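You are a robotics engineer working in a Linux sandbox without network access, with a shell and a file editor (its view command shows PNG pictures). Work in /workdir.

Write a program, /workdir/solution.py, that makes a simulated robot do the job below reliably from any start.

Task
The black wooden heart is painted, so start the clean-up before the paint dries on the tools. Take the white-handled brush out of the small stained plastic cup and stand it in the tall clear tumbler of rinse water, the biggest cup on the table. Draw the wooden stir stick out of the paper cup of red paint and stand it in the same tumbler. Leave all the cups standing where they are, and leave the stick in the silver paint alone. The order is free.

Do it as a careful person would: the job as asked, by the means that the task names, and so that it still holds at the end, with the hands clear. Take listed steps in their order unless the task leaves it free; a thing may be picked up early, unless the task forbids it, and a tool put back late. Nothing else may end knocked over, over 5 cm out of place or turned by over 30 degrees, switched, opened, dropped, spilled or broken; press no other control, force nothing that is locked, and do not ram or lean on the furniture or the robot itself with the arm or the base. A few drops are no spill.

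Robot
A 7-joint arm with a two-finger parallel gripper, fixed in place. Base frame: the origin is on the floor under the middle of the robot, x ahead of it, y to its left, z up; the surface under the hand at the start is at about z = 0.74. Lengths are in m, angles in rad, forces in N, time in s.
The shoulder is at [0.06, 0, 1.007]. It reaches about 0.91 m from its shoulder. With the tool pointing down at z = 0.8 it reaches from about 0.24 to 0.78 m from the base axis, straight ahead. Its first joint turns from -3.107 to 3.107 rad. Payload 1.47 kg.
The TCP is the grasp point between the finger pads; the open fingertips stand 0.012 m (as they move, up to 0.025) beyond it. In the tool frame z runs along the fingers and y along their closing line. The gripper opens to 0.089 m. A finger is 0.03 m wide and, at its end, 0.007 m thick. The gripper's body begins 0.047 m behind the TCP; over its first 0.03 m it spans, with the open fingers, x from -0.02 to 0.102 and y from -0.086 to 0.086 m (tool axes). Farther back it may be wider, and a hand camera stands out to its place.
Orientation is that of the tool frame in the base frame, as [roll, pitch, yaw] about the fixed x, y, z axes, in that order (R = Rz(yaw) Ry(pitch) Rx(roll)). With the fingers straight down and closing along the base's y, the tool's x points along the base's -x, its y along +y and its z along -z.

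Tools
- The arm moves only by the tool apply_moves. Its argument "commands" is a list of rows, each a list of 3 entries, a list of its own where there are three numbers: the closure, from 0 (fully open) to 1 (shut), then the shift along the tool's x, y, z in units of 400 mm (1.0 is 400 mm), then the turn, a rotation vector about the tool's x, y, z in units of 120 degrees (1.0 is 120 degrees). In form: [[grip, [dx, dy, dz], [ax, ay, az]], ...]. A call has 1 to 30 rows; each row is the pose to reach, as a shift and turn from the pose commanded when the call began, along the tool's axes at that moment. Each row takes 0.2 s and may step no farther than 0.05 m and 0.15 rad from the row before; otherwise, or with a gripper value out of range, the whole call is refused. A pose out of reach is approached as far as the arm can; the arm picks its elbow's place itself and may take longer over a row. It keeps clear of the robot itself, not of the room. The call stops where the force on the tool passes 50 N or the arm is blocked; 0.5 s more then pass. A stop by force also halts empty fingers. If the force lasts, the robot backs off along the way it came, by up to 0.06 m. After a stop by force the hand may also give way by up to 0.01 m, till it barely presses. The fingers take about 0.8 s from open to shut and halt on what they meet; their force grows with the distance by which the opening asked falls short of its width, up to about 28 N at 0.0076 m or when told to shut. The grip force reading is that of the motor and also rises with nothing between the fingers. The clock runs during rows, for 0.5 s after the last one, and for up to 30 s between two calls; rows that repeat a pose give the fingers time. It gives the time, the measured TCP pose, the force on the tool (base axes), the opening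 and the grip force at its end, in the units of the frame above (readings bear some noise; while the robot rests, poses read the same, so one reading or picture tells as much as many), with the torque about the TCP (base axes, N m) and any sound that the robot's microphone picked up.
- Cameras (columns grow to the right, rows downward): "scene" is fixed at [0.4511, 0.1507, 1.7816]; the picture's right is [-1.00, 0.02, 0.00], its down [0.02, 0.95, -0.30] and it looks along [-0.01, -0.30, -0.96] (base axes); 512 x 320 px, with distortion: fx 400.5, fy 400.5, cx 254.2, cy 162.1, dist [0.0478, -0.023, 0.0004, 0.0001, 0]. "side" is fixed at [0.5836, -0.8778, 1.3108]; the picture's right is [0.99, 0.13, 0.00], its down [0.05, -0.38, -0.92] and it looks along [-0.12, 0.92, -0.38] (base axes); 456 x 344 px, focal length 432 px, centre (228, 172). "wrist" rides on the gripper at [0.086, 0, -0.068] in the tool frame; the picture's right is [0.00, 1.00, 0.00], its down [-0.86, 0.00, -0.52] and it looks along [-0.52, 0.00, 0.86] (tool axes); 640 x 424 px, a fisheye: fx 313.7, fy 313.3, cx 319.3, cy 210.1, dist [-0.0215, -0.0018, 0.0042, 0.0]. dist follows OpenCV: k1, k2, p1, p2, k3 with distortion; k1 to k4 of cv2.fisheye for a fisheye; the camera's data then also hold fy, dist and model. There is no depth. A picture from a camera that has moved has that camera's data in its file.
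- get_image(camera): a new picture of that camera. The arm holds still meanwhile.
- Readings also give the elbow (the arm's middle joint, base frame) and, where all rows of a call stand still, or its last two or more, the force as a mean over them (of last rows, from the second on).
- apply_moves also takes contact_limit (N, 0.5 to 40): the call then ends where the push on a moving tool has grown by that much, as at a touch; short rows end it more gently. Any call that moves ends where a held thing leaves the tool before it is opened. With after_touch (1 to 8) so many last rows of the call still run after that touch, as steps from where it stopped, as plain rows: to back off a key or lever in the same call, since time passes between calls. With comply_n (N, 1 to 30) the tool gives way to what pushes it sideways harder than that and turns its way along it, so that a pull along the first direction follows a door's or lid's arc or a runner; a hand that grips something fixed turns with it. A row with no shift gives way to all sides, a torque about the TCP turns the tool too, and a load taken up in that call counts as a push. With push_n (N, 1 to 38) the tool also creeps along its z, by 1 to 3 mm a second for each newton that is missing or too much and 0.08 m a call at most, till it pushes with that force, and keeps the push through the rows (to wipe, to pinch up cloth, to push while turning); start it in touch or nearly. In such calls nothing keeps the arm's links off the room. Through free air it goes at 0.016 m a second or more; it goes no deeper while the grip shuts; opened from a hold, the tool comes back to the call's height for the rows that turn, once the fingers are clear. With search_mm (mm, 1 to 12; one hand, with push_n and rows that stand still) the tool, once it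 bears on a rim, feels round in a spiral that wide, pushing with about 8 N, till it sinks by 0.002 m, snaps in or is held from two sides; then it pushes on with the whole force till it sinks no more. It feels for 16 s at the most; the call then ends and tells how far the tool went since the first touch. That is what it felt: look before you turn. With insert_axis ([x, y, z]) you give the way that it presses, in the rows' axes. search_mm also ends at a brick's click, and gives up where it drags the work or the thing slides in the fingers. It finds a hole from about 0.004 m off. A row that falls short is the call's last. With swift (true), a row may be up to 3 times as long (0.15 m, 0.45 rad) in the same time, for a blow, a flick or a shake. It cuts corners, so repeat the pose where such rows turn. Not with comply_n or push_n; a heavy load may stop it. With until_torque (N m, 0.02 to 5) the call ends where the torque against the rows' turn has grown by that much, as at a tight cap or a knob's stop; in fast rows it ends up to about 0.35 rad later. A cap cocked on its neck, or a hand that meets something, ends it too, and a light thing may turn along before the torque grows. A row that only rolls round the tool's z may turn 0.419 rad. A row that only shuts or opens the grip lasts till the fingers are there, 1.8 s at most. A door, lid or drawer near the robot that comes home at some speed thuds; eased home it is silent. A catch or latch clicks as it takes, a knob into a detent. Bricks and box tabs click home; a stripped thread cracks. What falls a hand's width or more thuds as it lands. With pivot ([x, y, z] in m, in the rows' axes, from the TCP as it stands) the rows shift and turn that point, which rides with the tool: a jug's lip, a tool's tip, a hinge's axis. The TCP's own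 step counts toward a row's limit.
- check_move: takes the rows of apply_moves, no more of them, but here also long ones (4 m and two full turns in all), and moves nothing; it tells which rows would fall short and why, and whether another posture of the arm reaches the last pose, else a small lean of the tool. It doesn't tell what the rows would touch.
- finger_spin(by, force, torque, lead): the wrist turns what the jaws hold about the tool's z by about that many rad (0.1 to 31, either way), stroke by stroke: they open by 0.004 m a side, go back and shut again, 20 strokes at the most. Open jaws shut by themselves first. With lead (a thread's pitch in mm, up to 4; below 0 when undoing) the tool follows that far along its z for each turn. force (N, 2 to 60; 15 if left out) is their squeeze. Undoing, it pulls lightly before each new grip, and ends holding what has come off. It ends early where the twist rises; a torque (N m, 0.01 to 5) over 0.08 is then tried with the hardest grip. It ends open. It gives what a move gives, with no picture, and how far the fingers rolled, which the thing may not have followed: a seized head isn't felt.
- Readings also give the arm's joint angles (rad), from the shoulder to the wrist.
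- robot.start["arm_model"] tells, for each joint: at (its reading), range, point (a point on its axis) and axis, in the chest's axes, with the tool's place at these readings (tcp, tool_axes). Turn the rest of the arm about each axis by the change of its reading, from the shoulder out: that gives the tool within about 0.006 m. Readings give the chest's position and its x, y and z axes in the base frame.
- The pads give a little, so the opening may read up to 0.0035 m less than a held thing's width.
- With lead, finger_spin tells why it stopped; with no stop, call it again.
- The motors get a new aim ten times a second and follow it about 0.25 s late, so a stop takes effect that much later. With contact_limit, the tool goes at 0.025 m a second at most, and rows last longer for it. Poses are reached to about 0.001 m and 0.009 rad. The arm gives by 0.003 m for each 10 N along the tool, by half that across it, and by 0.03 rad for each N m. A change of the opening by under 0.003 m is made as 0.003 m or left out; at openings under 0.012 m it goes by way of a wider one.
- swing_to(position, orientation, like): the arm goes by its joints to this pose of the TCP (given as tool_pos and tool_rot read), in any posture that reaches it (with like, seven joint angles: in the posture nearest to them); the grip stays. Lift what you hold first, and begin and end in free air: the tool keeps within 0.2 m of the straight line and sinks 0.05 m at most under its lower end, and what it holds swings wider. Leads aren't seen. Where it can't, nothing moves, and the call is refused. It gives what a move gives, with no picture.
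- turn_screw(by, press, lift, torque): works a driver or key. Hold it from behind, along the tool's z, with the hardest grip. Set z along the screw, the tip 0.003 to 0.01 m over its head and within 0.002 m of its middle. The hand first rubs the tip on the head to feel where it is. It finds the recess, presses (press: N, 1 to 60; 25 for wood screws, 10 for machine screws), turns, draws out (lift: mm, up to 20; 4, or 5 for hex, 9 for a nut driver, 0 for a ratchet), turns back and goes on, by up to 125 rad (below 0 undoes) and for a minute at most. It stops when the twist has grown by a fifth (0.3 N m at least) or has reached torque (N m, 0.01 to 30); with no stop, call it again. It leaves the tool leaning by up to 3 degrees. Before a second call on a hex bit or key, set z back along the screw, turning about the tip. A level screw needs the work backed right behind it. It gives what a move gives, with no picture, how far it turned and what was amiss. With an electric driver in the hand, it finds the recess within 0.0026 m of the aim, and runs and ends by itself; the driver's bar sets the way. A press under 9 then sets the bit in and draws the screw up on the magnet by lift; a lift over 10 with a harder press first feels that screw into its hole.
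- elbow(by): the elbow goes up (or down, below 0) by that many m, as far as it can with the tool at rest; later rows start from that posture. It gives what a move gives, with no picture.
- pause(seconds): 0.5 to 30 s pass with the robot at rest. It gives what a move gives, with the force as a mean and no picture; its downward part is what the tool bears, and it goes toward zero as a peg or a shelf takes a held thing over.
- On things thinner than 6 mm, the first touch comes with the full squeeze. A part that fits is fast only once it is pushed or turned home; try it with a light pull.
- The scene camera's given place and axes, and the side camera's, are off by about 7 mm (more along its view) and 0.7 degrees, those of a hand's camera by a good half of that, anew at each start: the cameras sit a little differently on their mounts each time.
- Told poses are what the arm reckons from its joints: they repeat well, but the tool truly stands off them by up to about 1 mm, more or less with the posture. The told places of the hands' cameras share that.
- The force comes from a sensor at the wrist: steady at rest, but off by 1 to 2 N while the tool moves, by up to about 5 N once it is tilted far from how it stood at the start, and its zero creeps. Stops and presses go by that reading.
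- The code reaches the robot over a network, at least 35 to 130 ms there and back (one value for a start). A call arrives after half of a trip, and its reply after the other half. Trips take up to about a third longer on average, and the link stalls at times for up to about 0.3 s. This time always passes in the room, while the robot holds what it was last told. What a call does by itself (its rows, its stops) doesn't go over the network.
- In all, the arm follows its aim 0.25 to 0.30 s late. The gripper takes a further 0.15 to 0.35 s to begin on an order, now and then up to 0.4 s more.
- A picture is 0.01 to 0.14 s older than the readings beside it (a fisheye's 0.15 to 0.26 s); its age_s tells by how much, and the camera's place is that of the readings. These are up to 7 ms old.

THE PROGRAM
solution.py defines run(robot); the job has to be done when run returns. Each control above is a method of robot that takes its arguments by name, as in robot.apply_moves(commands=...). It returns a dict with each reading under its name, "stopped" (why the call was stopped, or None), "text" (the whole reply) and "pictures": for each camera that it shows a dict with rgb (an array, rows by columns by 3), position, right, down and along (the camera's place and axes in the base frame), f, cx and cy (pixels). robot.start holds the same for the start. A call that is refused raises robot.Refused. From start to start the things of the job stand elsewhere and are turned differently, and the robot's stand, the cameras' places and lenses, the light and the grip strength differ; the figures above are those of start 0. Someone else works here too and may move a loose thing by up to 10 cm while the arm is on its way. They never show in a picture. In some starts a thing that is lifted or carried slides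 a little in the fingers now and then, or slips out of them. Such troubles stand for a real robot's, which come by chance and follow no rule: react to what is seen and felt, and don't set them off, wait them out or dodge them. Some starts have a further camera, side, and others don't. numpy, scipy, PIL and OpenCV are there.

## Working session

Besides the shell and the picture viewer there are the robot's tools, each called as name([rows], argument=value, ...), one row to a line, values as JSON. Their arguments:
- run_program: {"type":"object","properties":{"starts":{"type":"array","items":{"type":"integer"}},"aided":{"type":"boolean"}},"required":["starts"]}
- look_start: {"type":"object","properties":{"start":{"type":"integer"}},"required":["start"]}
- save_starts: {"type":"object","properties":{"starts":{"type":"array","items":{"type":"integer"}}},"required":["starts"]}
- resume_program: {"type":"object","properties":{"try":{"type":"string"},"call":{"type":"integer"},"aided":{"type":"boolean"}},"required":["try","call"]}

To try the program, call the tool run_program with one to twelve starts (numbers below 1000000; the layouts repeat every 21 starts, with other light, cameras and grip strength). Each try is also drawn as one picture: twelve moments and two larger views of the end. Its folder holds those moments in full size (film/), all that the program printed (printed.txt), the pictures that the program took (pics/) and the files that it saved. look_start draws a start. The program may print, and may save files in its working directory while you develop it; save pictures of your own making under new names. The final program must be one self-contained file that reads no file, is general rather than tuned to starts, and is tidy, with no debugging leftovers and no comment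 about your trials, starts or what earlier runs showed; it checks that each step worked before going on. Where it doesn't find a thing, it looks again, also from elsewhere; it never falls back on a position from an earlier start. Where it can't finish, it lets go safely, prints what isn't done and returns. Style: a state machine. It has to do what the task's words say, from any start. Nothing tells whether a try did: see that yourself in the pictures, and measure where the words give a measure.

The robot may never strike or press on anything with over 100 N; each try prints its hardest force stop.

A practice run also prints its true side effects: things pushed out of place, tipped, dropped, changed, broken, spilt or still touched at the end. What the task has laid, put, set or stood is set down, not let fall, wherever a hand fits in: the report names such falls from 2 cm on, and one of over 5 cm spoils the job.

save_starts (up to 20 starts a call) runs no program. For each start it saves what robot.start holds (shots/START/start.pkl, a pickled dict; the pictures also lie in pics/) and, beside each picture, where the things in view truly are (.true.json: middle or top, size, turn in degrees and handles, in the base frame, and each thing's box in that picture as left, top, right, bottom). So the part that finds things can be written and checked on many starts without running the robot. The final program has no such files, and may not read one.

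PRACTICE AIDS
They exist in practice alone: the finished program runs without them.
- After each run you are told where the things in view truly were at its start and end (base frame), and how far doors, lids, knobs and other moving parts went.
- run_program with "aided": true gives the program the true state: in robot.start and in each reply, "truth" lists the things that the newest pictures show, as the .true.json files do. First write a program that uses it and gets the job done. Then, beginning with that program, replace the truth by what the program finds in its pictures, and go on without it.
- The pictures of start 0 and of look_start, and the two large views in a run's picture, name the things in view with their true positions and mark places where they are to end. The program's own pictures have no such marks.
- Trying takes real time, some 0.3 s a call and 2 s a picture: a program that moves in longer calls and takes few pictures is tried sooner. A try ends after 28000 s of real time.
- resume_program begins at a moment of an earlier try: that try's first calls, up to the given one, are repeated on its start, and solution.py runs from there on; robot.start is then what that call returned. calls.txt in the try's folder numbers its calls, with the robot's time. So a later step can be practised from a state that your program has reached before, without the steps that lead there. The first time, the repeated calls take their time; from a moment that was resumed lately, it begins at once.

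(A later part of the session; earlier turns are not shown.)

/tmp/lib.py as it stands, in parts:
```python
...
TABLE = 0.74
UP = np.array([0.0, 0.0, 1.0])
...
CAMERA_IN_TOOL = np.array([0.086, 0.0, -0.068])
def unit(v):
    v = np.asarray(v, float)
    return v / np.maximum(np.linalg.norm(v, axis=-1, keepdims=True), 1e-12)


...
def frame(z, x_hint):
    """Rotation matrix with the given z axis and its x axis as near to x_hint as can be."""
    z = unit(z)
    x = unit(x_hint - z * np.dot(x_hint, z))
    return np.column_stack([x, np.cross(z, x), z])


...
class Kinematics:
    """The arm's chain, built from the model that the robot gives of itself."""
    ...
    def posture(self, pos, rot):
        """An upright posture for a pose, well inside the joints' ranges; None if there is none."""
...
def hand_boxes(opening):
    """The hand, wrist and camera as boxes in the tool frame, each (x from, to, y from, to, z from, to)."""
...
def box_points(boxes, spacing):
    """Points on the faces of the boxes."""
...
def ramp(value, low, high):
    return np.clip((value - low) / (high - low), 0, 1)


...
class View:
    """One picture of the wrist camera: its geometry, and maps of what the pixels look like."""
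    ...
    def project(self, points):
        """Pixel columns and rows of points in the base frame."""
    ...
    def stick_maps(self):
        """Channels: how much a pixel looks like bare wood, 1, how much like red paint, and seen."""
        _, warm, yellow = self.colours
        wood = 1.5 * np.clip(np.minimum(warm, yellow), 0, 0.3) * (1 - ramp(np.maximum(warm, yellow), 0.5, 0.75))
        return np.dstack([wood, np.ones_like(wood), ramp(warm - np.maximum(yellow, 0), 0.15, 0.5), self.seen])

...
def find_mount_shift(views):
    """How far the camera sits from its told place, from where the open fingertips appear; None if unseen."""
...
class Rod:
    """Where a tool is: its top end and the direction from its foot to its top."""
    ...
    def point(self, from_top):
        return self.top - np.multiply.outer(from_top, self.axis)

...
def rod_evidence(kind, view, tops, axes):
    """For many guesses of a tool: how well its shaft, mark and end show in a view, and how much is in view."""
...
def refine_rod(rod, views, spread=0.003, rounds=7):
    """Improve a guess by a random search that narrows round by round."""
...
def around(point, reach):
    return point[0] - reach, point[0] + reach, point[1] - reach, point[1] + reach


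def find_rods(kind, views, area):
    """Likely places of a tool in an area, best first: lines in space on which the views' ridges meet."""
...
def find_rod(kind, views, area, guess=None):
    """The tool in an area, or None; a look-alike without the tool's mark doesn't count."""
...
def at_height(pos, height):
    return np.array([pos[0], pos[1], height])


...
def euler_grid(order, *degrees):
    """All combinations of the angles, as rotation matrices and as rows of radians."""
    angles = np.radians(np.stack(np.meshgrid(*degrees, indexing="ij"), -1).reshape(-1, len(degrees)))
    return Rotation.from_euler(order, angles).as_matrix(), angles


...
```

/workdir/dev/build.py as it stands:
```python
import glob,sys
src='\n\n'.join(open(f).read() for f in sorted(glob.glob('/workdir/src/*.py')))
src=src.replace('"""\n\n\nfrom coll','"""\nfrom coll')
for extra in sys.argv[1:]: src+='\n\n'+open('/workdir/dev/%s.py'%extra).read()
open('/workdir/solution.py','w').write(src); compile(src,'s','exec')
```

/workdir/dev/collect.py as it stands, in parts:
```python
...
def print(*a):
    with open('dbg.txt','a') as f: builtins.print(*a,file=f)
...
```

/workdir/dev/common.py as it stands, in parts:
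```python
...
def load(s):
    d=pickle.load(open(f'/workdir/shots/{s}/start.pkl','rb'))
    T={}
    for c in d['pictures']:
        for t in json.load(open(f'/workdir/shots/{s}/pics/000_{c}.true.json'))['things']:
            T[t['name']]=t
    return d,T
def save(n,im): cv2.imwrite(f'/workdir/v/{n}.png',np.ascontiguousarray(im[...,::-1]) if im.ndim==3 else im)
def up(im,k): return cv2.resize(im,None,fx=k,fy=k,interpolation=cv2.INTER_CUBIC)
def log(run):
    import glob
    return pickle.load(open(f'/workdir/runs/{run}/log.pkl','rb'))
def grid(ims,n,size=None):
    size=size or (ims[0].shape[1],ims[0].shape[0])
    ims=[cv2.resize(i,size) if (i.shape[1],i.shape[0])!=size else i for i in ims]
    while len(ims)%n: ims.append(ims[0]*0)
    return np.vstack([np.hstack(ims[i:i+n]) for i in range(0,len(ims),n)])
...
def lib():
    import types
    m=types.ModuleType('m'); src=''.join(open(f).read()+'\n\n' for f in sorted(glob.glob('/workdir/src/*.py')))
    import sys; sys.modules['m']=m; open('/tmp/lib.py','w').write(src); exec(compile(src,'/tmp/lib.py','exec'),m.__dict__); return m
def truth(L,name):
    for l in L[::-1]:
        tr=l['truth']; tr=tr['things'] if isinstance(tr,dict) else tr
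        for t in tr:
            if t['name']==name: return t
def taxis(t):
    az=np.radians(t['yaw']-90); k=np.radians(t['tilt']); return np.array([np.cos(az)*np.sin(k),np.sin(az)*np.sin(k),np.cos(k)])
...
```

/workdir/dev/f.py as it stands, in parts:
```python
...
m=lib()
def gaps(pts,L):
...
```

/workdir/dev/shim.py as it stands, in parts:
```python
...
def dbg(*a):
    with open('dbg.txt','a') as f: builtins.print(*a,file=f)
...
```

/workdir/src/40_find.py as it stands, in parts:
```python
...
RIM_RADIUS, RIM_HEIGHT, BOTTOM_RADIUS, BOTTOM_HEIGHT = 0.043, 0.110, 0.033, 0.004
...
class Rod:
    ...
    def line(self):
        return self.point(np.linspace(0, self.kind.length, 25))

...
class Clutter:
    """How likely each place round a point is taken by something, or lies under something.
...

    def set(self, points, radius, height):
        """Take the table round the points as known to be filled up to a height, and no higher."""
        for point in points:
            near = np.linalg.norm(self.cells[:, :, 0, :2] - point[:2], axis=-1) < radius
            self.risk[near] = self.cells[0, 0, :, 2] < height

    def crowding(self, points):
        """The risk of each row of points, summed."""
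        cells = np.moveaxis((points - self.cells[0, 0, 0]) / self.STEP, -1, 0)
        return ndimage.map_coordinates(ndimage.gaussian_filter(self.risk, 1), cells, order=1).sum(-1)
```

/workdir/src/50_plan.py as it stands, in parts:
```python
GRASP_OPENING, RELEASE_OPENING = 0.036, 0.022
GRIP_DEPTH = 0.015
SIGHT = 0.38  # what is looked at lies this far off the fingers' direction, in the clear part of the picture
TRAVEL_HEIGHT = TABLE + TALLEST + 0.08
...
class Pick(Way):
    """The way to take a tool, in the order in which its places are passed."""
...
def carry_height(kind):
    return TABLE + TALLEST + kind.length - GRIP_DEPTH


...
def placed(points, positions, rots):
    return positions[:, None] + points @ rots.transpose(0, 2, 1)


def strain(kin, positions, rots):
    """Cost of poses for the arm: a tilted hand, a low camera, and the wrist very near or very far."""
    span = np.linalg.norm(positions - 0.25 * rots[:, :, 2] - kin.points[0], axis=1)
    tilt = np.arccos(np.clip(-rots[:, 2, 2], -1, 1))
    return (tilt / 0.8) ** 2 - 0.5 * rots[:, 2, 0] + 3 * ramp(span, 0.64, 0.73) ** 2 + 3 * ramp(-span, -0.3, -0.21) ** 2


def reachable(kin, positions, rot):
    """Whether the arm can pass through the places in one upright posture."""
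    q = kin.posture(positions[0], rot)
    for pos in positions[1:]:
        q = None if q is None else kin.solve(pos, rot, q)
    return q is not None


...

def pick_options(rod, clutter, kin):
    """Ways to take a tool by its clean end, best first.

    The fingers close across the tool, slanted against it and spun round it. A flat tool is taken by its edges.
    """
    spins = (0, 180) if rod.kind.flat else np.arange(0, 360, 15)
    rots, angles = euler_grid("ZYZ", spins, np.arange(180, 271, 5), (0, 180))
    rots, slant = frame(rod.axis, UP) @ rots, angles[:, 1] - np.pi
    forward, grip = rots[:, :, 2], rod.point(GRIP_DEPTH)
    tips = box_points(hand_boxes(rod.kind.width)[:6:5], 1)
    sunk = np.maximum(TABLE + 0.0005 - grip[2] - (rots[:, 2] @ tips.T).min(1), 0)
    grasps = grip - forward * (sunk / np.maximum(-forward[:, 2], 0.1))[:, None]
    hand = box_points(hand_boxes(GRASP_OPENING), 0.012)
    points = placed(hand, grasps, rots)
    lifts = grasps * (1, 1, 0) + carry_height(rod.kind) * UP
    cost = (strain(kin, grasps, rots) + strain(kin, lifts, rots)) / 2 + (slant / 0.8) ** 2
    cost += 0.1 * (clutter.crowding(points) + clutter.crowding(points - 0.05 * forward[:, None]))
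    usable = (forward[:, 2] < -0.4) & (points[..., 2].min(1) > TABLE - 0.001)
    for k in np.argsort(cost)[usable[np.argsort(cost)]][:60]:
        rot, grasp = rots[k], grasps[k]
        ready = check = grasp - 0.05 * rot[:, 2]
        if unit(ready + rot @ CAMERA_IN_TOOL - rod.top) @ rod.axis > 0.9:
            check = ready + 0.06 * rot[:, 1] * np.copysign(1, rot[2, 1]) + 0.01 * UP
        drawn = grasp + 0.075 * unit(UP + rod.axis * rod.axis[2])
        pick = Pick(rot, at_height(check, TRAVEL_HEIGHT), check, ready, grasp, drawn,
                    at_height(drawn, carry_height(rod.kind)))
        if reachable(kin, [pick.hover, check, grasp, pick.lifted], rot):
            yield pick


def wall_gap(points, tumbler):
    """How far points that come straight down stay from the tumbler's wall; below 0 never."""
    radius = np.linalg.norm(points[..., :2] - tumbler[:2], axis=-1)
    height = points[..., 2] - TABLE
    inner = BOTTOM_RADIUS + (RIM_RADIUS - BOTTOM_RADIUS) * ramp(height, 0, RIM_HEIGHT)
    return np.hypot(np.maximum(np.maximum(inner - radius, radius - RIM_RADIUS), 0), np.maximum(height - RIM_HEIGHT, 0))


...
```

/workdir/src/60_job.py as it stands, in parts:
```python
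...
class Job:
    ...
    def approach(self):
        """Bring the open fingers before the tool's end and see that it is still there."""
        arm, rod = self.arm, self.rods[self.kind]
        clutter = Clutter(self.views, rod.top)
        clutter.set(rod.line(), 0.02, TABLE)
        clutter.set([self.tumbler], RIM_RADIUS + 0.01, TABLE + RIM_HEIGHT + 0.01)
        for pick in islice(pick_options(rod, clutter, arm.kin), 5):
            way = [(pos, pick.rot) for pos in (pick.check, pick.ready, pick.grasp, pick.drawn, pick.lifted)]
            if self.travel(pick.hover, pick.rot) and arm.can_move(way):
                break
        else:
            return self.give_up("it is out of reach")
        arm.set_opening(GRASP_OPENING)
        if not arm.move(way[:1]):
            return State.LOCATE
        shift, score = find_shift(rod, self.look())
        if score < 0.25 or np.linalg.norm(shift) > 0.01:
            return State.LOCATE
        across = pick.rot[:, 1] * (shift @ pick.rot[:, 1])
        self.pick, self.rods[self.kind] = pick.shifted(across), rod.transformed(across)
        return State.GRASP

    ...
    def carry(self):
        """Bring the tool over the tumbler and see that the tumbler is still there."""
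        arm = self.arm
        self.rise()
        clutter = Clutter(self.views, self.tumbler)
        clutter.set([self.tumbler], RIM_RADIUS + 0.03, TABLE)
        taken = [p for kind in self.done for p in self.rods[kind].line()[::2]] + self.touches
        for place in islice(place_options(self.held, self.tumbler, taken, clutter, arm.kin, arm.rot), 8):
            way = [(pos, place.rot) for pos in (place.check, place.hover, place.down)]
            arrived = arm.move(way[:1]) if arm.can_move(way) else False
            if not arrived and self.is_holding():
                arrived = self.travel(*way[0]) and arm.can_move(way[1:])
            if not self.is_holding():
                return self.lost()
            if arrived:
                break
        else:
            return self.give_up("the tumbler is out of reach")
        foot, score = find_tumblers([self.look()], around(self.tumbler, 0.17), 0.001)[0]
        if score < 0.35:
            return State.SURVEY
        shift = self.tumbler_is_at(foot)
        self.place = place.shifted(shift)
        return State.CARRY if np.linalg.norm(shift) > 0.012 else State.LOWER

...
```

```bash
cd /workdir/dev && cat > g.py <<'EOF'
from f import *
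L=log('006_start2'); kin=m.Kinematics(load(2)[0])
H=m.box_points(m.hand_boxes(0.036),0.006)
t=truth(L[:4],'art brush'); u=taxis(t); rod=m.Rod(m.BRUSH,t['centre']+u*0.08,u)
for spin in (225,240,255,270,285,300):
  for sl in (25,30,35,40):
    rot=m.frame(u,m.UP)@m.euler_grid('ZYZ',spin,180+sl,0)[0][0]; G=rod.point(0.012); D=G+0.075*m.unit(m.UP+u*u[2])
    o=[]
    for p in (G,D,m.at_height(D,1.075)-[0.03,0,0],m.at_height(D,1.075)-[0.06,0,0]):
        q=kin.posture(p,rot); o.append('%.3f %s'%(np.linalg.norm(p-0.25*rot[:,2]-kin.points[0]),'----' if q is None else '%.2f'%q[3]))
    g=gaps(H@rot.T+G,L); b=sorted(g.items(),key=lambda x:x[1][0])[0]
    print(spin,sl,rot[:,2].round(2),' | '.join(o),b[0][:7],int(b[1][0]*1000))
EOF
python3 g.py; grep -h -A3 "pre .*art brush" ../runs/005_start{3,5,6,7,8,10,19}/dbg.txt | grep -v pre | cut -c1-130 | awk 'NR%4==2'
```

```text
225 25 [ 0.29 -0.72 -0.64] 0.756 ---- | 0.766 ---- | 0.764 ---- | 0.737 ---- alcohol 21
225 30 [ 0.34 -0.75 -0.57] 0.743 ---- | 0.752 ---- | 0.749 ---- | 0.721 0.58 alcohol 21
225 35 [ 0.39 -0.77 -0.51] 0.732 ---- | 0.739 ---- | 0.734 ---- | 0.706 0.84 alcohol 21
225 40 [ 0.44 -0.78 -0.44] 0.721 ---- | 0.727 ---- | 0.719 0.60 | 0.691 0.99 texture 17
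240 25 [ 0.35 -0.64 -0.68] 0.736 ---- | 0.747 ---- | 0.748 ---- | 0.720 0.62 alcohol 24
240 30 [ 0.42 -0.66 -0.62] 0.720 0.49 | 0.729 ---- | 0.729 ---- | 0.701 0.90 alcohol 23
240 35 [ 0.49 -0.67 -0.57] 0.704 0.78 | 0.713 0.68 | 0.710 0.76 | 0.682 1.07 texture 17
240 40 [ 0.55 -0.67 -0.5 ] 0.690 0.91 | 0.697 0.87 | 0.692 0.96 | 0.664 1.19 texture 10
255 25 [ 0.4  -0.55 -0.73] 0.722 ---- | 0.734 ---- | 0.738 ---- | 0.710 0.80 texture 20
255 30 [ 0.47 -0.55 -0.69] 0.703 0.81 | 0.714 0.67 | 0.717 0.67 | 0.689 1.03 texture 11
255 35 [ 0.54 -0.55 -0.64] 0.685 0.97 | 0.695 0.91 | 0.696 0.94 | 0.668 1.18 texture 5
255 40 [ 0.61 -0.54 -0.58] 0.668 1.08 | 0.676 1.05 | 0.676 1.10 | 0.648 1.31 texture 0
270 25 [ 0.41 -0.46 -0.78] 0.716 0.61 | 0.729 ---- | 0.736 ---- | 0.708 0.84 texture 22
270 30 [ 0.49 -0.44 -0.75] 0.696 0.89 | 0.708 0.78 | 0.714 0.73 | 0.686 1.06 texture 12
270 35 [ 0.57 -0.42 -0.71] 0.676 1.05 | 0.687 0.99 | 0.692 0.99 | 0.665 1.22 texture 4
270 40 [ 0.64 -0.39 -0.66] 0.658 1.16 | 0.667 1.13 | 0.671 1.15 | 0.644 1.35 texture 0
285 25 [ 0.4  -0.37 -0.84] 0.719 0.56 | 0.732 ---- | 0.741 ---- | 0.713 0.78 texture 21
285 30 [ 0.48 -0.33 -0.81] 0.698 0.88 | 0.711 0.74 | 0.720 0.62 | 0.693 1.02 texture 11
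285 35 [ 0.55 -0.29 -0.78] 0.679 1.05 | 0.691 0.97 | 0.700 0.93 | 0.672 1.19 texture 3
285 40 [ 0.62 -0.25 -0.75] 0.661 1.17 | 0.672 1.12 | 0.680 1.10 | 0.652 1.32 texture 0
300 25 [ 0.36 -0.28 -0.89] 0.729 ---- | 0.742 ---- | 0.753 ---- | 0.726 ---- texture 27
300 30 [ 0.43 -0.22 -0.88] 0.711 0.73 | 0.724 ---- | 0.735 ---- | 0.708 0.86 texture 21
300 35 [ 0.49 -0.17 -0.85] 0.694 0.93 | 0.707 0.81 | 0.717 0.69 | 0.690 1.05 texture 19
300 40 [ 0.55 -0.11 -0.82] 0.678 1.07 | 0.690 0.99 | 0.700 0.93 | 0.673 1.20 texture 10
go [ 0.823 -0.036  0.868] err [ 0.0005 -0.0004  0.0003] 0.006 None [-0.257, 0.859, 0.422, 1.347, -1.346, 0.698, 0.737] 0.0398 [-0.
go [ 0.873 -0.036  0.868] err [-0.0004 -0.0005 -0.0003] 0.001 None [2.663, -1.412, -1.778, 1.016, -2.075, 1.206, 0.522] 0.0396 [-0
go [0.823 0.014 0.868] err [-0.0005  0.0003  0.0001] 0.006 None [-2.297, -1.283, 1.96, 1.358, 0.869, 0.536, -0.349] 0.0397 [-0.6, 
go [ 0.823 -0.036  0.868] err [ 0.0004 -0.0005  0.0009] 0.005 None [-0.187, 0.836, 0.307, 1.353, -1.251, 0.646, 0.717] 0.0395 [0.0
go [0.873 0.014 0.868] err [-0.0005 -0.0001  0.0002] 0.006 None [-2.492, -1.415, 1.894, 0.991, 0.883, 0.677, -0.244] 0.0396 [0.4, 
go [ 0.873 -0.036  0.868] err [ 0.0007  0.0003 -0.0001] 0.001 None [2.667, -1.426, -1.756, 1.009, -2.096, 1.216, 0.515] 0.0396 [-0
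go [ 0.823 -0.086  0.868] err [-0.0002  0.0001  0.0001] 0.007 None [2.365, -1.438, -1.655, 1.386, -2.182, 1.299, 0.569] 0.0397 [-0
```

```bash
cd /workdir && ls runs/007_start4/film/; python3 -c "
import cv2,numpy as np,glob
ims=[]
for s in (3,4,5,6,7,8,10,19):
    for f in sorted(glob.glob('runs/005_start%d/film/*'%s))[6:8]: 
        im=cv2.imread(f); ims.append(im)
print(ims[0].shape)
"; ls runs/005_start*/pics/*side.png | head -3
```

```text
00_0s.png
01_7s.png
02_23s.png
03_29s.png
04_35s.png
05_44s.png
06_55s.png
07_61s.png
08_67s.png
09_72s.png
10_87s.png
11_92s.png
(400, 640, 3)
runs/005_start1/pics/000_side.png
runs/005_start10/pics/000_side.png
runs/005_start17/pics/000_side.png
```

```bash
cd /workdir && python3 - <<'EOF'
p='src/40_find.py'; s=open(p).read()
a=s.index('    def set(self'); b=s.index('    def crowding')
s=s[:a]+'''    def near(self, points, radius):
        return np.any([np.linalg.norm(self.cells[:, :, 0, :2] - p[:2], axis=-1) < radius for p in points], axis=0)

    def clear(self, points, radius, above):
        self.risk[self.near(points, radius)] *= self.cells[0, 0, :, 2] < above

    def fill(self, points, radius, below):
        self.risk[self.near(points, radius)] = self.cells[0, 0, :, 2] < below

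'''+s[b:]
open(p,'w').write(s)
p='src/50_plan.py'; s=open(p).read()
s=s.replace("GRIP_DEPTH = 0.015","GRIP_DEPTH = 0.012").replace("ramp(span, 0.64, 0.73)","ramp(span, 0.68, 0.74)")
a=s.index('def pick_options'); b=s.index('def wall_gap')
s=s[:a]+'''def pick_options(rod, clutter, kin):
    """Ways to take a tool by its clean end, best first.

    The fingers close across the tool, slanted against it and spun round it. A flat tool is taken by its edges.
    """
    spins = (0, 180) if rod.kind.flat else np.arange(0, 360, 15)
    rots, angles = euler_grid("ZYZ", spins, np.arange(180, 271, 5), (0, 180))
    rots, slant = frame(rod.axis, UP) @ rots, angles[:, 1] - np.pi
    grip, draw = rod.point(GRIP_DEPTH), 0.075 * unit(UP + rod.axis * rod.axis[2])
    tips = box_points(hand_boxes(rod.kind.width)[:6:5], 1)
    grasps = grip + np.outer(np.maximum(TABLE + 0.0005 - grip[2] - (rots[:, 2] @ tips.T).min(1), 0), UP)
    points = placed(box_points(hand_boxes(GRASP_OPENING), 0.012), grasps, rots)
    cost = strain(kin, grasps + draw, rots) + (slant / 0.8) ** 2
    cost += 0.1 * (clutter.crowding(points) + clutter.crowding(points - 0.05 * rots[:, None, :, 2]))
    usable = np.flatnonzero((rots[:, 2, 2] < -0.4) & (points[..., 2].min(1) > TABLE - 0.001))
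    for k in sorted(usable, key=cost.__getitem__)[:60]:
        rot, grasp = rots[k], grasps[k]
        ready = check = grasp - 0.05 * rot[:, 2]
        if unit(ready + rot @ CAMERA_IN_TOOL - rod.top) @ rod.axis > 0.9:
            check = ready + 0.06 * rot[:, 1] * np.copysign(1, rot[2, 1]) + 0.01 * UP
        lifted = at_height(grasp + draw, carry_height(rod.kind)) - 0.03 * unit(grasp * (1, 1, 0))
        pick = Pick(rot, at_height(ready, TRAVEL_HEIGHT), check, ready, grasp, grasp + draw, lifted)
        if reachable(kin, [pick.hover, check, grasp, pick.drawn, lifted], rot):
            yield pick


'''+s[b:]
open(p,'w').write(s)
p='src/60_job.py'; s=open(p).read()
s=s.replace("clutter.set(rod.line(), 0.02, TABLE)","clutter.clear(rod.line(), 0.012 + 0.025 * rod.axis[2], min(rod.top[2] - 0.04, TABLE + 0.065))")
s=s.replace("clutter.set([self.tumbler], RIM_RADIUS + 0.01","clutter.fill([self.tumbler], RIM_RADIUS + 0.01").replace("clutter.set([self.tumbler], RIM_RADIUS + 0.03","clutter.clear([self.tumbler], RIM_RADIUS + 0.03")
open(p,'w').write(s)
EOF
cat > dev/e.py <<'EOF'
from f import *
import time,sys
from collections import Counter
res=Counter()
H=m.box_points(m.hand_boxes(0.036),0.006)
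for run,n in [('007_start4',9),('007_start2',6)]+[('006_start%d'%s,k) for s in (2,17,4,9,11,14,16,20) for k in (4,6,10)]:
    L=log(run); s=int(run.split('t')[-1]); kin=m.Kinematics(load(s)[0])
    V=[m.View(l,*l['tool'],l['grip']) for l in L]
    sh=m.find_mount_shift(V[:4])
    V=[m.View(l,*l['tool'],l['grip'],sh) for l in L[:n]]
    for k,nm in ((m.STICK,'red stir stick'),(m.BRUSH,'art brush')):
        t=truth(L[:4],nm); u=taxis(t); rod=m.Rod(k,t['centre']+u*k.length/2,u)
        R=m.Clutter(V,rod.top); R.clear(rod.line(), 0.012 + 0.025 * rod.axis[2], min(rod.top[2] - 0.04, 0.74 + 0.065)); p=next(m.pick_options(rod,R,kin))
        hand=H@p.rot.T
        g=gaps(np.vstack([hand+x for x in (p.check,p.ready,p.grasp,p.drawn)]),L); b=sorted(g.items(),key=lambda x:x[1][0])[:2]
        res[(k.name[:5],round(p.grasp[0],2),str(p.rot[:,2].round(2)),round(p.rot[2,0],1),round(np.degrees(np.arccos(-p.rot[:,2]@u))),str([(n[:7]+n[-3:],int(v[0]*1000)) for n,v in b]))]+=1
for k,v in sorted(res.items()): print(v,*k)
EOF
cd dev && python3 e.py
```

```text
10 brush 0.82 [ 0.4  -0.37 -0.84] 0.2 25 [('textureube', 21), ('alcoholtle', 33)]
9 brush 0.82 [ 0.43 -0.22 -0.88] 0.2 30 [('textureube', 21), ('alcoholtle', 26)]
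2 brush 0.87 [ 0.48 -0.33 -0.81] 0.3 30 [('textureube', 11), ('alcoholtle', 32)]
1 brush 0.87 [ 0.49 -0.17 -0.85] 0.3 35 [('textureube', 19), ('alcoholtle', 25)]
1 brush 0.87 [ 0.55 -0.11 -0.82] 0.4 40 [('textureube', 10), ('alcoholtle', 24)]
3 brush 0.87 [ 0.55 -0.29 -0.78] 0.4 35 [('textureube', 3), ('alcoholtle', 30)]
1 stir  0.57 [ 0.01  0.02 -1.  ] 0.0 35 [('red paicup', 8), ('gold pacup', 25)]
2 stir  0.57 [ 0.04  0.1  -0.99] 0.1 30 [('red paicup', 9), ('gold pacup', 24)]
6 stir  0.57 [ 0.12  0.34 -0.93] 0.4 15 [('red paicup', 12), ('gold pacup', 24)]
3 stir  0.57 [-0.02 -0.07 -1.  ] -0.1 40 [('red paicup', 8), ('red paiube', 24)]
5 stir  0.57 [-0.02 -0.07 -1.  ] 0.1 40 [('red paicup', 8), ('gold pacup', 26)]
1 stir  0.57 [-0.08 -0.23 -0.97] -0.2 50 [('red paiube', 9), ('red paicup', 10)]
1 stir  0.57 [-0.17 -0.46 -0.87] 0.5 65 [('red paicup', 16), ('red paiube', 20)]
3 stir  0.62 [ 0.04  0.1  -0.99] 0.1 30 [('red paicup', 9), ('gold pacup', 24)]
1 stir  0.62 [ 0.07  0.18 -0.98] 0.2 25 [('red paicup', 10), ('gold pacup', 24)]
3 stir  0.62 [ 0.12  0.34 -0.93] 0.4 15 [('red paicup', 12), ('gold pacup', 24)]
```

```bash
cd /workdir && sed -i 's/ramp(span, 0.68, 0.74)/ramp(span, 0.695, 0.74)/; s/(slant \/ 0.8) \*\* 2/(slant \/ 0.55) ** 2/' src/50_plan.py && cd dev && python3 e.py; cat > g.py <<'EOF'
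from f import *
ims=[]
for run,n in [('007_start4',9),('007_start2',6),('006_start9',4),('006_start17',6),('006_start2',10),('006_start14',6)]:
    L=log(run); V=[m.View(l,*l['tool'],l['grip']) for l in L]
    sh=m.find_mount_shift(V[:4]); V=[m.View(l,*l['tool'],l['grip'],sh) for l in L[:n]]
    c=np.array(truth(L[:4],'red paint tube')['centre']); R=m.Clutter(V,c)
    for z in (0.86,0.90):
        k=int((z-0.748)/0.006); im=(R.risk[20:80,20:80,k]*255).astype(np.uint8)
        im=cv2.cvtColor(cv2.resize(im[::-1,::-1],None,fx=4,fy=4,interpolation=0),cv2.COLOR_GRAY2RGB)
        for nm in ('red paint tube','texture paste tube','red paint cup'):
            d=(np.array(truth(L[:4],nm)['centre'])-c)/0.006*4; cv2.circle(im,(int(118-d[1]),int(118-d[0])),3,(255,0,0),-1)
        ims.append(im)
save('a',grid(ims[::2]+ims[1::2],6))
EOF
python3 g.py
```

```text
10 brush 0.82 [ 0.32 -0.4  -0.86] 0.2 20 [('textureube', 32), ('alcoholtle', 35)]
9 brush 0.82 [ 0.36 -0.28 -0.89] 0.1 25 [('textureube', 27), ('alcoholtle', 28)]
7 brush 0.87 [ 0.48 -0.33 -0.81] 0.3 30 [('textureube', 11), ('alcoholtle', 32)]
6 stir  0.57 [ 0.01  0.02 -1.  ] -0.0 35 [('red paicup', 8), ('gold pacup', 25)]
1 stir  0.57 [ 0.04  0.1  -0.99] 0.1 30 [('red paicup', 9), ('gold pacup', 24)]
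1 stir  0.57 [ 0.12  0.34 -0.93] 0.4 15 [('red paicup', 12), ('gold pacup', 24)]
6 stir  0.57 [ 0.15  0.41 -0.9 ] 0.4 10 [('red paicup', 12), ('gold pacup', 25)]
2 stir  0.57 [-0.02 -0.07 -1.  ] -0.1 40 [('red paicup', 8), ('red paiube', 24)]
1 stir  0.57 [-0.02 -0.07 -1.  ] 0.1 40 [('red paicup', 8), ('gold pacup', 26)]
1 stir  0.57 [-0.05 -0.15 -0.99] -0.2 45 [('red paicup', 9), ('red paiube', 18)]
1 stir  0.57 [-0.14 -0.38 -0.91] 0.4 60 [('red paicup', 14), ('gold pacup', 28)]
1 stir  0.62 [ 0.04  0.1  -0.99] 0.1 30 [('red paicup', 9), ('gold pacup', 24)]
3 stir  0.62 [ 0.07  0.18 -0.98] 0.2 25 [('red paicup', 10), ('gold pacup', 24)]
3 stir  0.62 [ 0.15  0.41 -0.9 ] 0.4 10 [('red paicup', 12), ('gold pacup', 25)]
```

View /workdir/v/a.png

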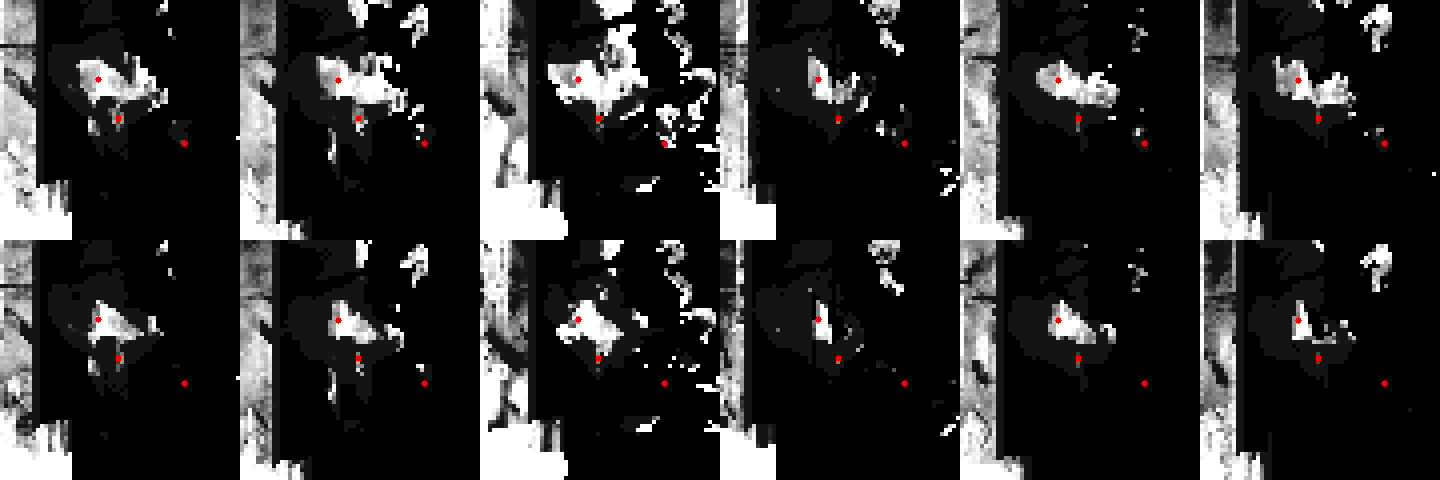

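```bash
cd /workdir && python3 dev/build.py shim && cat > dev/s.sh <<'EOF'
#!/bin/bash
# summary of dbg logs
for d in "$@"; do echo "--- $d"; grep -v "^    #[0-9]* \(swing\|apply\).*\]  *$" /workdir/runs/$d/dbg.txt | grep -v "find_rods\|mount" | sed 's/np.float64//g; s/array//g; s/dtype=float32//; s/stopped in row/STOP/; s/the force on the tool changed by as much as was asked.*/touch/; s/  */ /g' | cut -c1-${W:-170}; done
EOF
chmod +x dev/s.sh
```

```text
(no output)
```

run_program(starts=[2,4,17], aided=true)

```text
start 2: the program ran to its end; ended at 110 s after 77 calls; force stops 0; side effects: none; picture: runs/008_start2/film.png
truly, at the start (base frame, m): art brush middle [0.872, -0.067, 0.814], turned 179.0 degrees; rinse cup middle [0.294, -0.139, 0.795], turned 117.0 degrees; red stir stick middle [0.627, -0.154, 0.791], turned -20.0 degrees; gold paint flip lid middle [0.582, -0.354, 0.836], turned to -0.0 degrees (shut 0.0, open 150.0); gold paint cap middle [0.582, -0.354, 0.824], turned -1.0 degrees
truly, at the end (base frame, m): art brush middle [0.307, -0.115, 0.821], turned -140.0 degrees; rinse cup middle [0.294, -0.139, 0.795], turned 117.0 degrees; red stir stick middle [0.292, -0.141, 0.79], turned -94.0 degrees; pearl paint flip lid middle [0.607, -0.298, 0.836], turned to -0.0 degrees (shut 0.0, open 150.0)
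truly, parts that move: gold paint flip lid turns from 0 (shut) to 150 (open) degrees: -0 at the start, -0 to -0 on the way, -0 at the end; pearl paint flip lid turns from 0 (shut) to 150 (open) degrees: -0 at the start, -0 to -0 on the way, -0 at the end
The stir stick stands in the tumbler.
The brush stands in the tumbler.

start 4: the program ran to its end; ended at 272 s after 215 calls; force stops 0; side effects: none; picture: runs/008_start4/film.png
truly, at the start (base frame, m): art brush middle [0.822, -0.067, 0.814], turned 179.0 degrees; rinse cup middle [0.229, -0.063, 0.795], turned 163.0 degrees; red stir stick middle [0.577, -0.154, 0.791], turned -20.0 degrees; tote lid middle [0.525, 0.445, 0.886], turned -90.0 degrees; storage tote middle [0.525, 0.445, 0.737], turned -90.0 degrees
truly, at the end (base frame, m): art brush middle [0.24, -0.083, 0.819], turned -91.0 degrees; rinse cup middle [0.229, -0.063, 0.795], turned 163.0 degrees; red stir stick middle [0.238, -0.056, 0.792], turned -44.0 degrees; tote lid middle [0.525, 0.445, 0.886], turned -90.0 degrees; storage tote middle [0.525, 0.445, 0.737], turned -90.0 degrees; tote lid middle [0.93, 0.445, 0.886], turned -90.0 degrees
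truly, parts that move: pearl paint flip lid turns from 0 (shut) to 150 (open) degrees: -0 at the start, -0 to -0 on the way, -0 at the end; gold paint flip lid turns from 0 (shut) to 150 (open) degrees: -0 at the start, -0 to -0 on the way, -0 at the end
Leaving the stir stick: too many attempts.
Leaving the brush: it is not found.
NOT DONE: the stir stick is not seen standing in the tumbler.
NOT DONE: the brush is not seen standing in the tumbler.

start 17: the program ran to its end; ended at 194 s after 113 calls; force stops 0; side effects: none; picture: runs/008_start17/film.png
truly, at the start (base frame, m): art brush middle [0.822, -0.117, 0.814], turned 179.0 degrees; rinse cup middle [0.408, -0.625, 0.795], turned -163.0 degrees; red stir stick middle [0.577, -0.204, 0.791], turned -20.0 degrees; red paint tube middle [0.623, -0.09, 0.83], turned 173.0 degrees; texture paste tube middle [0.68, -0.061, 0.837], turned 169.0 degrees; red paint cup middle [0.585, -0.189, 0.768], turned -6.0 degrees
truly, at the end (base frame, m): art brush middle [0.432, -0.632, 0.82], turned 128.0 degrees; rinse cup middle [0.408, -0.625, 0.795], turned -163.0 degrees; red stir stick middle [0.446, -0.415, 0.741], turned -50.0 degrees; tote lid middle [0.525, 0.395, 0.886], turned -90.0 degrees; storage tote middle [0.525, 0.395, 0.737], turned -90.0 degrees; tote lid middle [0.93, 0.395, 0.886], turned -90.0 degrees
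truly, parts that move: pearl paint flip lid turns from 0 (shut) to 150 (open) degrees: -0 at the start, -0 to -0 on the way, -0 at the end; gold paint flip lid turns from 0 (shut) to 150 (open) degrees: -0 at the start, -0 to -0 on the way, -0 at the end
Leaving the stir stick: the tumbler is out of reach.
Leaving the brush: it is not found.
NOT DONE: the stir stick is not seen standing in the tumbler.
NOT DONE: the brush is not seen standing in the tumbler.
```

```bash
cd /workdir && dev/s.sh 008_start2 | grep -v "^== \(gra\|draw\|rele\|choo\)"; dev/s.sh 008_start17 | sed -n '8,40p'
```

```text
--- 008_start2
== survey stir stick 0.0
 find_rod 3.6s ('stir stick', '0.62 mid [ 0.627 -0.153 0.788] ax [-0.29 -0.54 0.79] err [ 0. 0.0013 -0.0032]')
 find_rod 2.6s ('brush', '0.63 mid [ 0.871 -0.067 0.812] ax [0.02 0.48 0.88] err [-0.0005 -0.0002 -0.0018]')
 find_tumblers 1.2s ([0.65, 0.27, 0.24], ([ 0.294, -0.138, 0.74 ]), ([0. , 0.001]))
== locate stir stick 8.3
 find_rod 0.3s ('stir stick', '0.76 mid [ 0.626 -0.153 0.789] ax [-0.24 -0.53 0.81] err [-0.0006 0.0009 -0.002 ]')
== approach stir stick 17.1
 find_shift 0.0s (([0., 0., 0.], ), (0.5060952961444855))
 pick z [ 0.1805 0.3974 -0.8997] x [0.3721 0.8192 0.4365] slant 10.0
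== carry stir stick 31.6
 inhand middle true [ 0.0078 -0.0002 0.0425] est [0.0077 0.0003 0.0444]
 find_tumblers 0.1s ([0.71, 0.18, 0.17], ([ 0.294, -0.139, 0.74 ]), ([ 0., -0.]))
 place z [-0.0674 -0.0024 -0.9977] x [ 0.9977 -0.0004 -0.0674] axis [-0.1045 0. 0.9945] foot [0.0127 0. 0.004 ]
== lower stir stick 35.5
 inhand middle true [0.0074 0.0001 0.0431] est [0.0077 0.0003 0.0444]
 rim_offset 0.0s [0.7183 0.3772 0.0014]
 #29 apply 45.7 [0.2955, -0.1385, 0.8435] [-0.6, -0.4, 0.1, 2.8, 0.0, 0.8, -0.5] 0.0096 [-0.1, 0.5, 0.5] STOP 14: touch
 inhand middle true [0.0074 0.0003 0.0421] est [0.0077 0.0003 0.0444]
 rim_offset 0.0s [0.7344 0.4425 0.001 ]
== confirm stir stick 48.8
 REFUSED swing_to it found no way there; nothing moved
 REFUSED swing_to it found no way there; nothing moved
 REFUSED swing_to it found no way there; nothing moved
 find_tumblers 0.3s ([0.74, 0.11, 0.08], ([ 0.294, -0.139, 0.74 ]), ([ 0., -0.]))
 find_rod 0.4s ('stir stick', '0.56 mid [ 0.293 -0.141 0.794] ax [-0.61 -0. 0.79] err [0.0012 0.0004 0.0037]')
== locate brush 61.8
 find_rod 0.3s ('brush', '0.71 mid [ 0.872 -0.068 0.809] ax [0.02 0.49 0.87] err [-0.0003 -0.0008 -0.0047]')
== approach brush 66.4
 find_shift 0.0s (([ 0.002, -0.004, 0. ], ), (0.3090173974633217))
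 pick z [ 0.4901 -0.1734 -0.8542] x [0.7347 0.6095 0.2978] slant 35.0
== carry brush 80.2
 inhand middle true [-0.0365 -0.0006 0.0527] est [-0.0384 -0.0001 0.056 ]
 find_tumblers 0.1s ([0.74, 0.17, 0.14], ([ 0.293, -0.14 , 0.74 ]), ([-0.001, -0.001]))
 place z [ 0.2056 0.4485 -0.8698] x [0.4606 0.7398 0.4904] axis [0.0905 0.0523 0.9945] foot [-0.0041 0.0136 0.004 ]
== lower brush 85.9
 inhand middle true [-0.0356 -0.0003 0.0531] est [-0.0384 -0.0001 0.056 ]
 rim_offset 0.0s [0.774 0.5281 0.0032]
 #64 apply 97.3 [0.3024, -0.1194, 0.887] [-0.4, -0.5, -0.4, 2.8, 0.4, 1.0, -2.0] 0.0069 [0.3, 0.4, 0.9] STOP 14: touch
 inhand middle true [-0.0354 -0.0012 0.0526] est [-0.0384 -0.0001 0.056 ]
 rim_offset 0.0s [0.7271 0.5102 0.005 ]
== confirm brush 100.6
 REFUSED swing_to it found no way there; nothing moved
 REFUSED swing_to it found no way there; nothing moved
 find_tumblers 0.3s ([0.71, 0.12, 0.12], ([ 0.294, -0.14 , 0.74 ]), ([ 0. , -0.001]))
 find_rod 0.4s ('brush', '0.55 mid [ 0.306 -0.118 0.822] ax [0.23 0.16 0.96] err [-0.0005 -0.0029 0.0011]')
== locate stir stick 21.1
== survey stir stick 21.1
 find_rod 1.8s ('stir stick', '0.43 mid [ 0.967 -0.03 0.888] ax [-0.53 0.43 0.73] err [0.3895 0.1738 0.0965]')
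 find_rod 1.6s ('brush', '0.54 mid [ 0.822 -0.117 0.811] ax [0.02 0.48 0.88] err [-0.0002 0.0002 -0.0025]')
 find_tumblers 1.2s ([0.55, 0.21, 0.2], ([ 0.41 , -0.618, 0.74 ]), ([0.002, 0.007]))
== locate stir stick 31.5
 find_rod 0.3s ('stir stick', '0.44 mid [ 1.131 -0.073 0.782] ax [-0.67 0.05 0.74] err [ 0.554 0.1309 -0.009 ]')
== locate stir stick 41.1
== survey stir stick 41.1
 find_rod 1.8s ('stir stick', '0.60 mid [ 0.576 -0.202 0.787] ax [-0.25 -0.54 0.8 ] err [-0.0012 0.0025 -0.0045]')
 find_rod 1.8s ('brush', '0.57 mid [ 0.821 -0.116 0.814] ax [0.02 0.48 0.88] err [-0.0008 0.0008 0.0001]')
 find_tumblers 1.2s ([0.47, 0.21, 0.2], ([ 0.412, -0.618, 0.74 ]), ([0.004, 0.007]))
== locate stir stick 51.0
 find_rod 0.3s ('stir stick', '0.79 mid [ 0.577 -0.202 0.79 ] ax [-0.27 -0.56 0.78] err [-0.0001 0.0023 -0.0009]')
== approach stir stick 60.5
 find_shift 0.0s (([-0.001, -0.001, 0. ], ), (0.5119218349456787))
 pick z [ 0.2072 0.4273 -0.88 ] x [0.384 0.7918 0.4749] slant 10.0
== grasp stir stick 67.6
== draw stir stick 71.9
== carry stir stick 76.6
 check: would fall short: row 1, 2, 3 (row 1: joint 7 at its end (1 is at the shoulder); short by 0.102 m and 0.524 rad; another posture of the arm reaches the last pose)
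 inhand middle true [0.0047 0.0005 0.0411] est [0.0077 0.0003 0.0437]
 find_tumblers 0.1s ([0.56, 0.2, 0.15], ([ 0.408, -0.626, 0.74 ]), ([ 0. , -0.001]))
 place z [ 0.1735 -0.103 -0.9794] x [-0.9848 -0.0182 -0.1726] axis [0. 0.1045 0.9945] foot [ 0.004 -0.0116 0.004 ]
== lower stir stick 82.8
== carry stir stick 85.4
 place z [ 0.1735 -0.103 -0.9794] x [-0.9848 -0.0182 -0.1726] axis [0. 0.1045 0.9945] foot [ 0.004 -0.0116 0.004 ]
== put_back brush 85.4
 REFUSED swing_to it found no way there; nothing moved
== choose brush 105.4
== locate brush 105.4
 find_rod 0.3s ('brush', '0.77 mid [ 0.822 -0.117 0.812] ax [0. 0.48 0.87] err [-0.0002 -0.0002 -0.0022]')
== approach brush 113.3
```

```bash
cd /workdir && head -12 runs/008_start17/dbg.txt | cut -c1-200; sed -n '/== carry stir stick 76.6/,/== choose brush/p' runs/008_start17/dbg.txt | cut -c1-200; echo; dev/s.sh 008_start4 | sed -n '10,48p'
```

```text
== survey stir stick 0.0
    #1 swing 3.7 [0.3654, -0.0002, 1.1145] [0.0, -0.9, -0.0, 2.4, -0.0, 1.2, 0.0] 0.0889 [0.3, -0.3, 1.3]  
    #3 swing 6.6 [0.6726, 0.1187, 1.1119] [0.2, 0.1, 0.0, 1.6, -0.0, 0.9, 0.0] 0.0889 [0.5, -0.1, 1.4]  
    #5 swing 8.3 [0.6677, -0.1806, 1.1122] [-0.3, 0.2, -0.0, 1.5, 0.0, 1.0, -0.0] 0.0889 [0.4, 0.6, 1.8]  
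    #7 swing 10.8 [0.3778, -0.3158, 1.1115] [-0.8, -0.4, -0.0, 2.2, 0.0, 0.9, -0.1] 0.0889 [0.6, 0.3, 2.0]  
   find_mount_shift 0.1s [-0.0017 -0.0001 -0.0037]
   find_rods 2.4s [0.42, 0.41, 0.4, 0.39]
   find_rod 2.4s ('stir stick', '0.42 mid [ 0.972 -0.034  0.878] ax [-0.6   0.4   0.69] err [0.3954 0.1697 0.0872]')
   find_rods 1.8s [0.58, 0.47, 0.4, 0.36]
   find_rod 1.8s ('brush', '0.58 mid [ 0.821 -0.116  0.813] ax [0.02 0.48 0.88] err [-0.0006  0.001  -0.0014]')
   find_tumblers 1.2s ([0.59, 0.21, 0.2], array([ 0.41 , -0.618,  0.74 ]), array([0.002, 0.007]))
== locate stir stick 10.8
== carry stir stick 76.6
    check: would fall short: row 1, 2, 3 (row 1: joint 7 at its end (1 is at the shoulder); short by 0.102 m and 0.524 rad; another posture of the arm reaches the last pose)
    #48 swing 82.8 [0.3285, -0.5931, 1.0311] [-1.1, 0.5, -0.1, 1.2, 0.2, 1.2, 1.9] 0.0097 [-0.1, 0.2, 1.6]  
   inhand middle true [0.0047 0.0005 0.0411] est [0.0077 0.0003 0.0437]
   find_tumblers 0.1s ([0.56, 0.2, 0.15], array([ 0.408, -0.626,  0.74 ]), array([ 0.   , -0.001]))
   place z [ 0.1735 -0.103  -0.9794] x [-0.9848 -0.0182 -0.1726] axis [0.     0.1045 0.9945] foot [ 0.004  -0.0116  0.004 ]
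== lower stir stick 82.8
    #51 apply 85.4 [0.406, -0.6249, 1.0328] [-1.1, 1.0, -0.1, 0.4, 0.2, 1.6, 2.0] 0.0097 [0.1, 0.2, 1.2]  
== carry stir stick 85.4
   place z [ 0.1735 -0.103  -0.9794] x [-0.9848 -0.0182 -0.1726] axis [0.     0.1045 0.9945] foot [ 0.004  -0.0116  0.004 ]
== put_back brush 85.4
    REFUSED swing_to it found no way there; nothing moved
    #53 apply 93.2 [0.4478, -0.5192, 0.9946] [-0.9, 0.7, -0.1, 1.0, 0.1, 1.4, 2.7] 0.0097 [-0.2, -0.4, 0.5]  
    #54 apply 100.0 [0.4889, -0.4145, 0.9588] [-0.2, 0.8, -1.0, 1.2, 0.8, 1.6, 3.1] 0.0097 [-0.5, -0.8, -0.4]  
    #55 apply 102.9 [0.501, -0.3817, 0.9453] [-0.1, 1.4, -1.9, 1.3, 1.6, 2.2, 3.1] 0.0097 [-0.5, -0.7, -0.4]  
    #56 apply 104.6 [0.501, -0.3816, 0.9453] [-0.1, 1.4, -1.9, 1.3, 1.6, 2.2, 3.1] 0.0355 [-0.5, -0.8, -0.3]  
    #57 apply 105.4 [0.501, -0.3817, 0.9494] [-0.1, 1.4, -1.9, 1.2, 1.6, 2.2, 3.1] 0.0355 [-0.5, -0.7, -0.5]  
== choose brush 105.4

== approach stir stick 21.3
 find_shift 0.0s (([ 0.001, -0.003, 0. ], ), (0.4979886621236801))
 pick z [ 0.2477 0.4459 -0.8601] x [0.4177 0.7519 0.5101] slant 5.0
== grasp stir stick 28.4
== draw stir stick 32.5
== carry stir stick 36.1
 inhand middle true [0.0031 0.0001 0.0432] est [0.0042 0.0004 0.044 ]
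 find_tumblers 0.1s ([0.45, 0.18, 0.17], ([ 0.234, -0.061, 0.74 ]), ([0.005, 0.002]))
 place z [-0.1753 0.055 -0.983 ] x [ 0.9845 0.0071 -0.1752] axis [ 0.0905 -0.0523 0.9945] foot [-0.0081 0.0093 0.004 ]
== lower stir stick 39.9
 inhand middle true [0.0033 0.0001 0.0433] est [0.0042 0.0004 0.044 ]
 rim_offset 0.0s [0.6842 0.5786 0.0042]
 #34 apply 50.1 [0.2345, -0.0564, 0.8441] [-0.6, -0.8, 0.3, 3.0, 0.2, 1.1, -0.5] 0.0096 [-0.5, 0.0, 0.6] STOP 13: touch
 inhand middle true [ 0.0031 -0.0001 0.0433] est [0.0042 0.0004 0.044 ]
 rim_offset 0.0s [0.6671 0.5204 0.0022]
== release stir stick 50.1
== confirm stir stick 53.2
 REFUSED swing_to it found no way there; nothing moved
 REFUSED swing_to it found no way there; nothing moved
 REFUSED swing_to it found no way there; nothing moved
 REFUSED swing_to it found no way there; nothing moved
 REFUSED swing_to it found no way there; nothing moved
 REFUSED swing_to it found no way there; nothing moved
 REFUSED swing_to it found no way there; nothing moved
 REFUSED swing_to it found no way there; nothing moved
 REFUSED swing_to it found no way there; nothing moved
 find_tumblers 0.3s ([0.5, 0.09, 0.08], ([ 0.231, -0.062, 0.74 ]), ([0.002, 0.001]))
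 find_rod 0.4s ('stir stick', None)
== survey stir stick 66.4
 find_rod 1.8s ('stir stick', '0.44 mid [ 0.963 -0.002 0.896] ax [-0.65 0.34 0.68] err [0.7278 0.0569 0.1064]')
 find_rod 1.6s ('brush', '0.41 mid [ 0.823 -0.069 0.814] ax [-0.11 0.32 0.94] err [ 0.0009 -0.0023 -0.0002]')
 find_tumblers 1.1s ([0.34, 0.23, 0.2], ([ 0.232, -0.062, 0.74 ]), ([0.003, 0.001]))
 REFUSED swing_to it found no way there; nothing moved
 find_tumblers 0.1s ([0.71, 0.1, 0.09], ([ 0.23 , -0.061, 0.74 ]), ([0.001, 0.002]))
== locate stir stick 82.5
 find_rod 0.3s ('stir stick', '0.53 mid [1.07 0.059 0.829] ax [-0.58 -0.08 0.81] err [0.8349 0.1178 0.0387]')
== locate stir stick 87.9
== survey stir stick 87.9
 find_rod 2.0s ('stir stick', None)
```

```bash
cd /workdir/dev && cat > g.py <<'EOF'
from common import *
m=lib()
def draw(v,rods):
    im=v.picture['rgb'].copy()
    for r,c in rods:
        for x,y in zip(*v.project(r.point(np.array([-0.005,r.kind.length+0.005])))): cv2.circle(im,(int(x),int(y)),3,c,1)
    return im
def trod(L,k):
    t=truth(L,{m.STICK:'red stir stick',m.BRUSH:'art brush'}[k]); u=taxis(t); return m.Rod(k,t['centre']+u*k.length/2,u)
def views(L): return [m.View(l,*l['tool'],l['grip'],L[-1]['shift']) for l in L]
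if __name__=='__main__':
    L=log('008_start17'); V=views(L)
    t=trod(L[:4],m.STICK); r=m.refine_rod(t,V[:4]); print(r.score,[np.round(np.ravel(m.rod_evidence(m.STICK,v,r.top[None],r.axis[None])),2) for v in V[:4]])
    f=m.find_rod(m.STICK,V[:4],m.WORKSPACE); print([np.round(np.ravel(m.rod_evidence(m.STICK,v,f.top[None],f.axis[None])),2) for v in V[:4]])
    ims=[draw(v,[(r,(0,255,0)),(f,(255,0,255))]) for v in V[1:3]]+[np.dstack([(V[2].stick_maps[...,0]*560).astype(np.uint8),(V[2].stick_maps[...,2]*255).astype(np.uint8),(V[2].stick_maps[...,2]*0).astype(np.uint8)])]
    L=log('008_start4'); V=views(L); I=[i for i,l in enumerate(L) if l['tag']=='confirm'][:3]
    t=trod(L[:I[0]+1],m.STICK); r=m.refine_rod(t,[V[i] for i in I]); print(r.score,[np.round(np.ravel(m.rod_evidence(m.STICK,V[i],r.top[None],r.axis[None])),2) for i in I], [x.score for x in m.find_rods(m.STICK,[V[i] for i in I],m.around(r.middle,0.17))])
    ims+=[up(draw(V[i],[(r,(0,255,0))])[50:262,160:480],2) for i in I]
    save('a',grid(ims,3,(512,340)))
EOF
python3 g.py
```

```text
0.6655520995457967 [array([0.78, 1.  , 0.01, 1.  ], dtype=float32), array([0.29, 0.  , 0.  , 0.23], dtype=float32), array([0.75, 1.  , 0.09, 1.  ], dtype=float32), array([0.71, 0.99, 0.  , 1.  ], dtype=float32)]
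[array([0., 0., 0., 0.], dtype=float32), array([0.6 , 0.57, 0.  , 1.  ], dtype=float32), array([0.61, 0.63, 0.  , 1.  ], dtype=float32), array([0., 0., 0., 0.], dtype=float32)]
0.029797075005869072 [array([0.17, 0.  , 0.  , 1.  ], dtype=float32), array([0., 0., 0., 1.], dtype=float32), array([0.16, 0.  , 0.  , 1.  ], dtype=float32)] [np.float64(0.328576738635699), np.float64(0.28393489122390747), np.float64(0.27129030227661133), np.float64(0.26315201818943024), np.float64(0.16400767117738724), np.float64(0.0988182860116164), np.float64(0.09552037964264552), np.float64(0.09198437134424846)]
```

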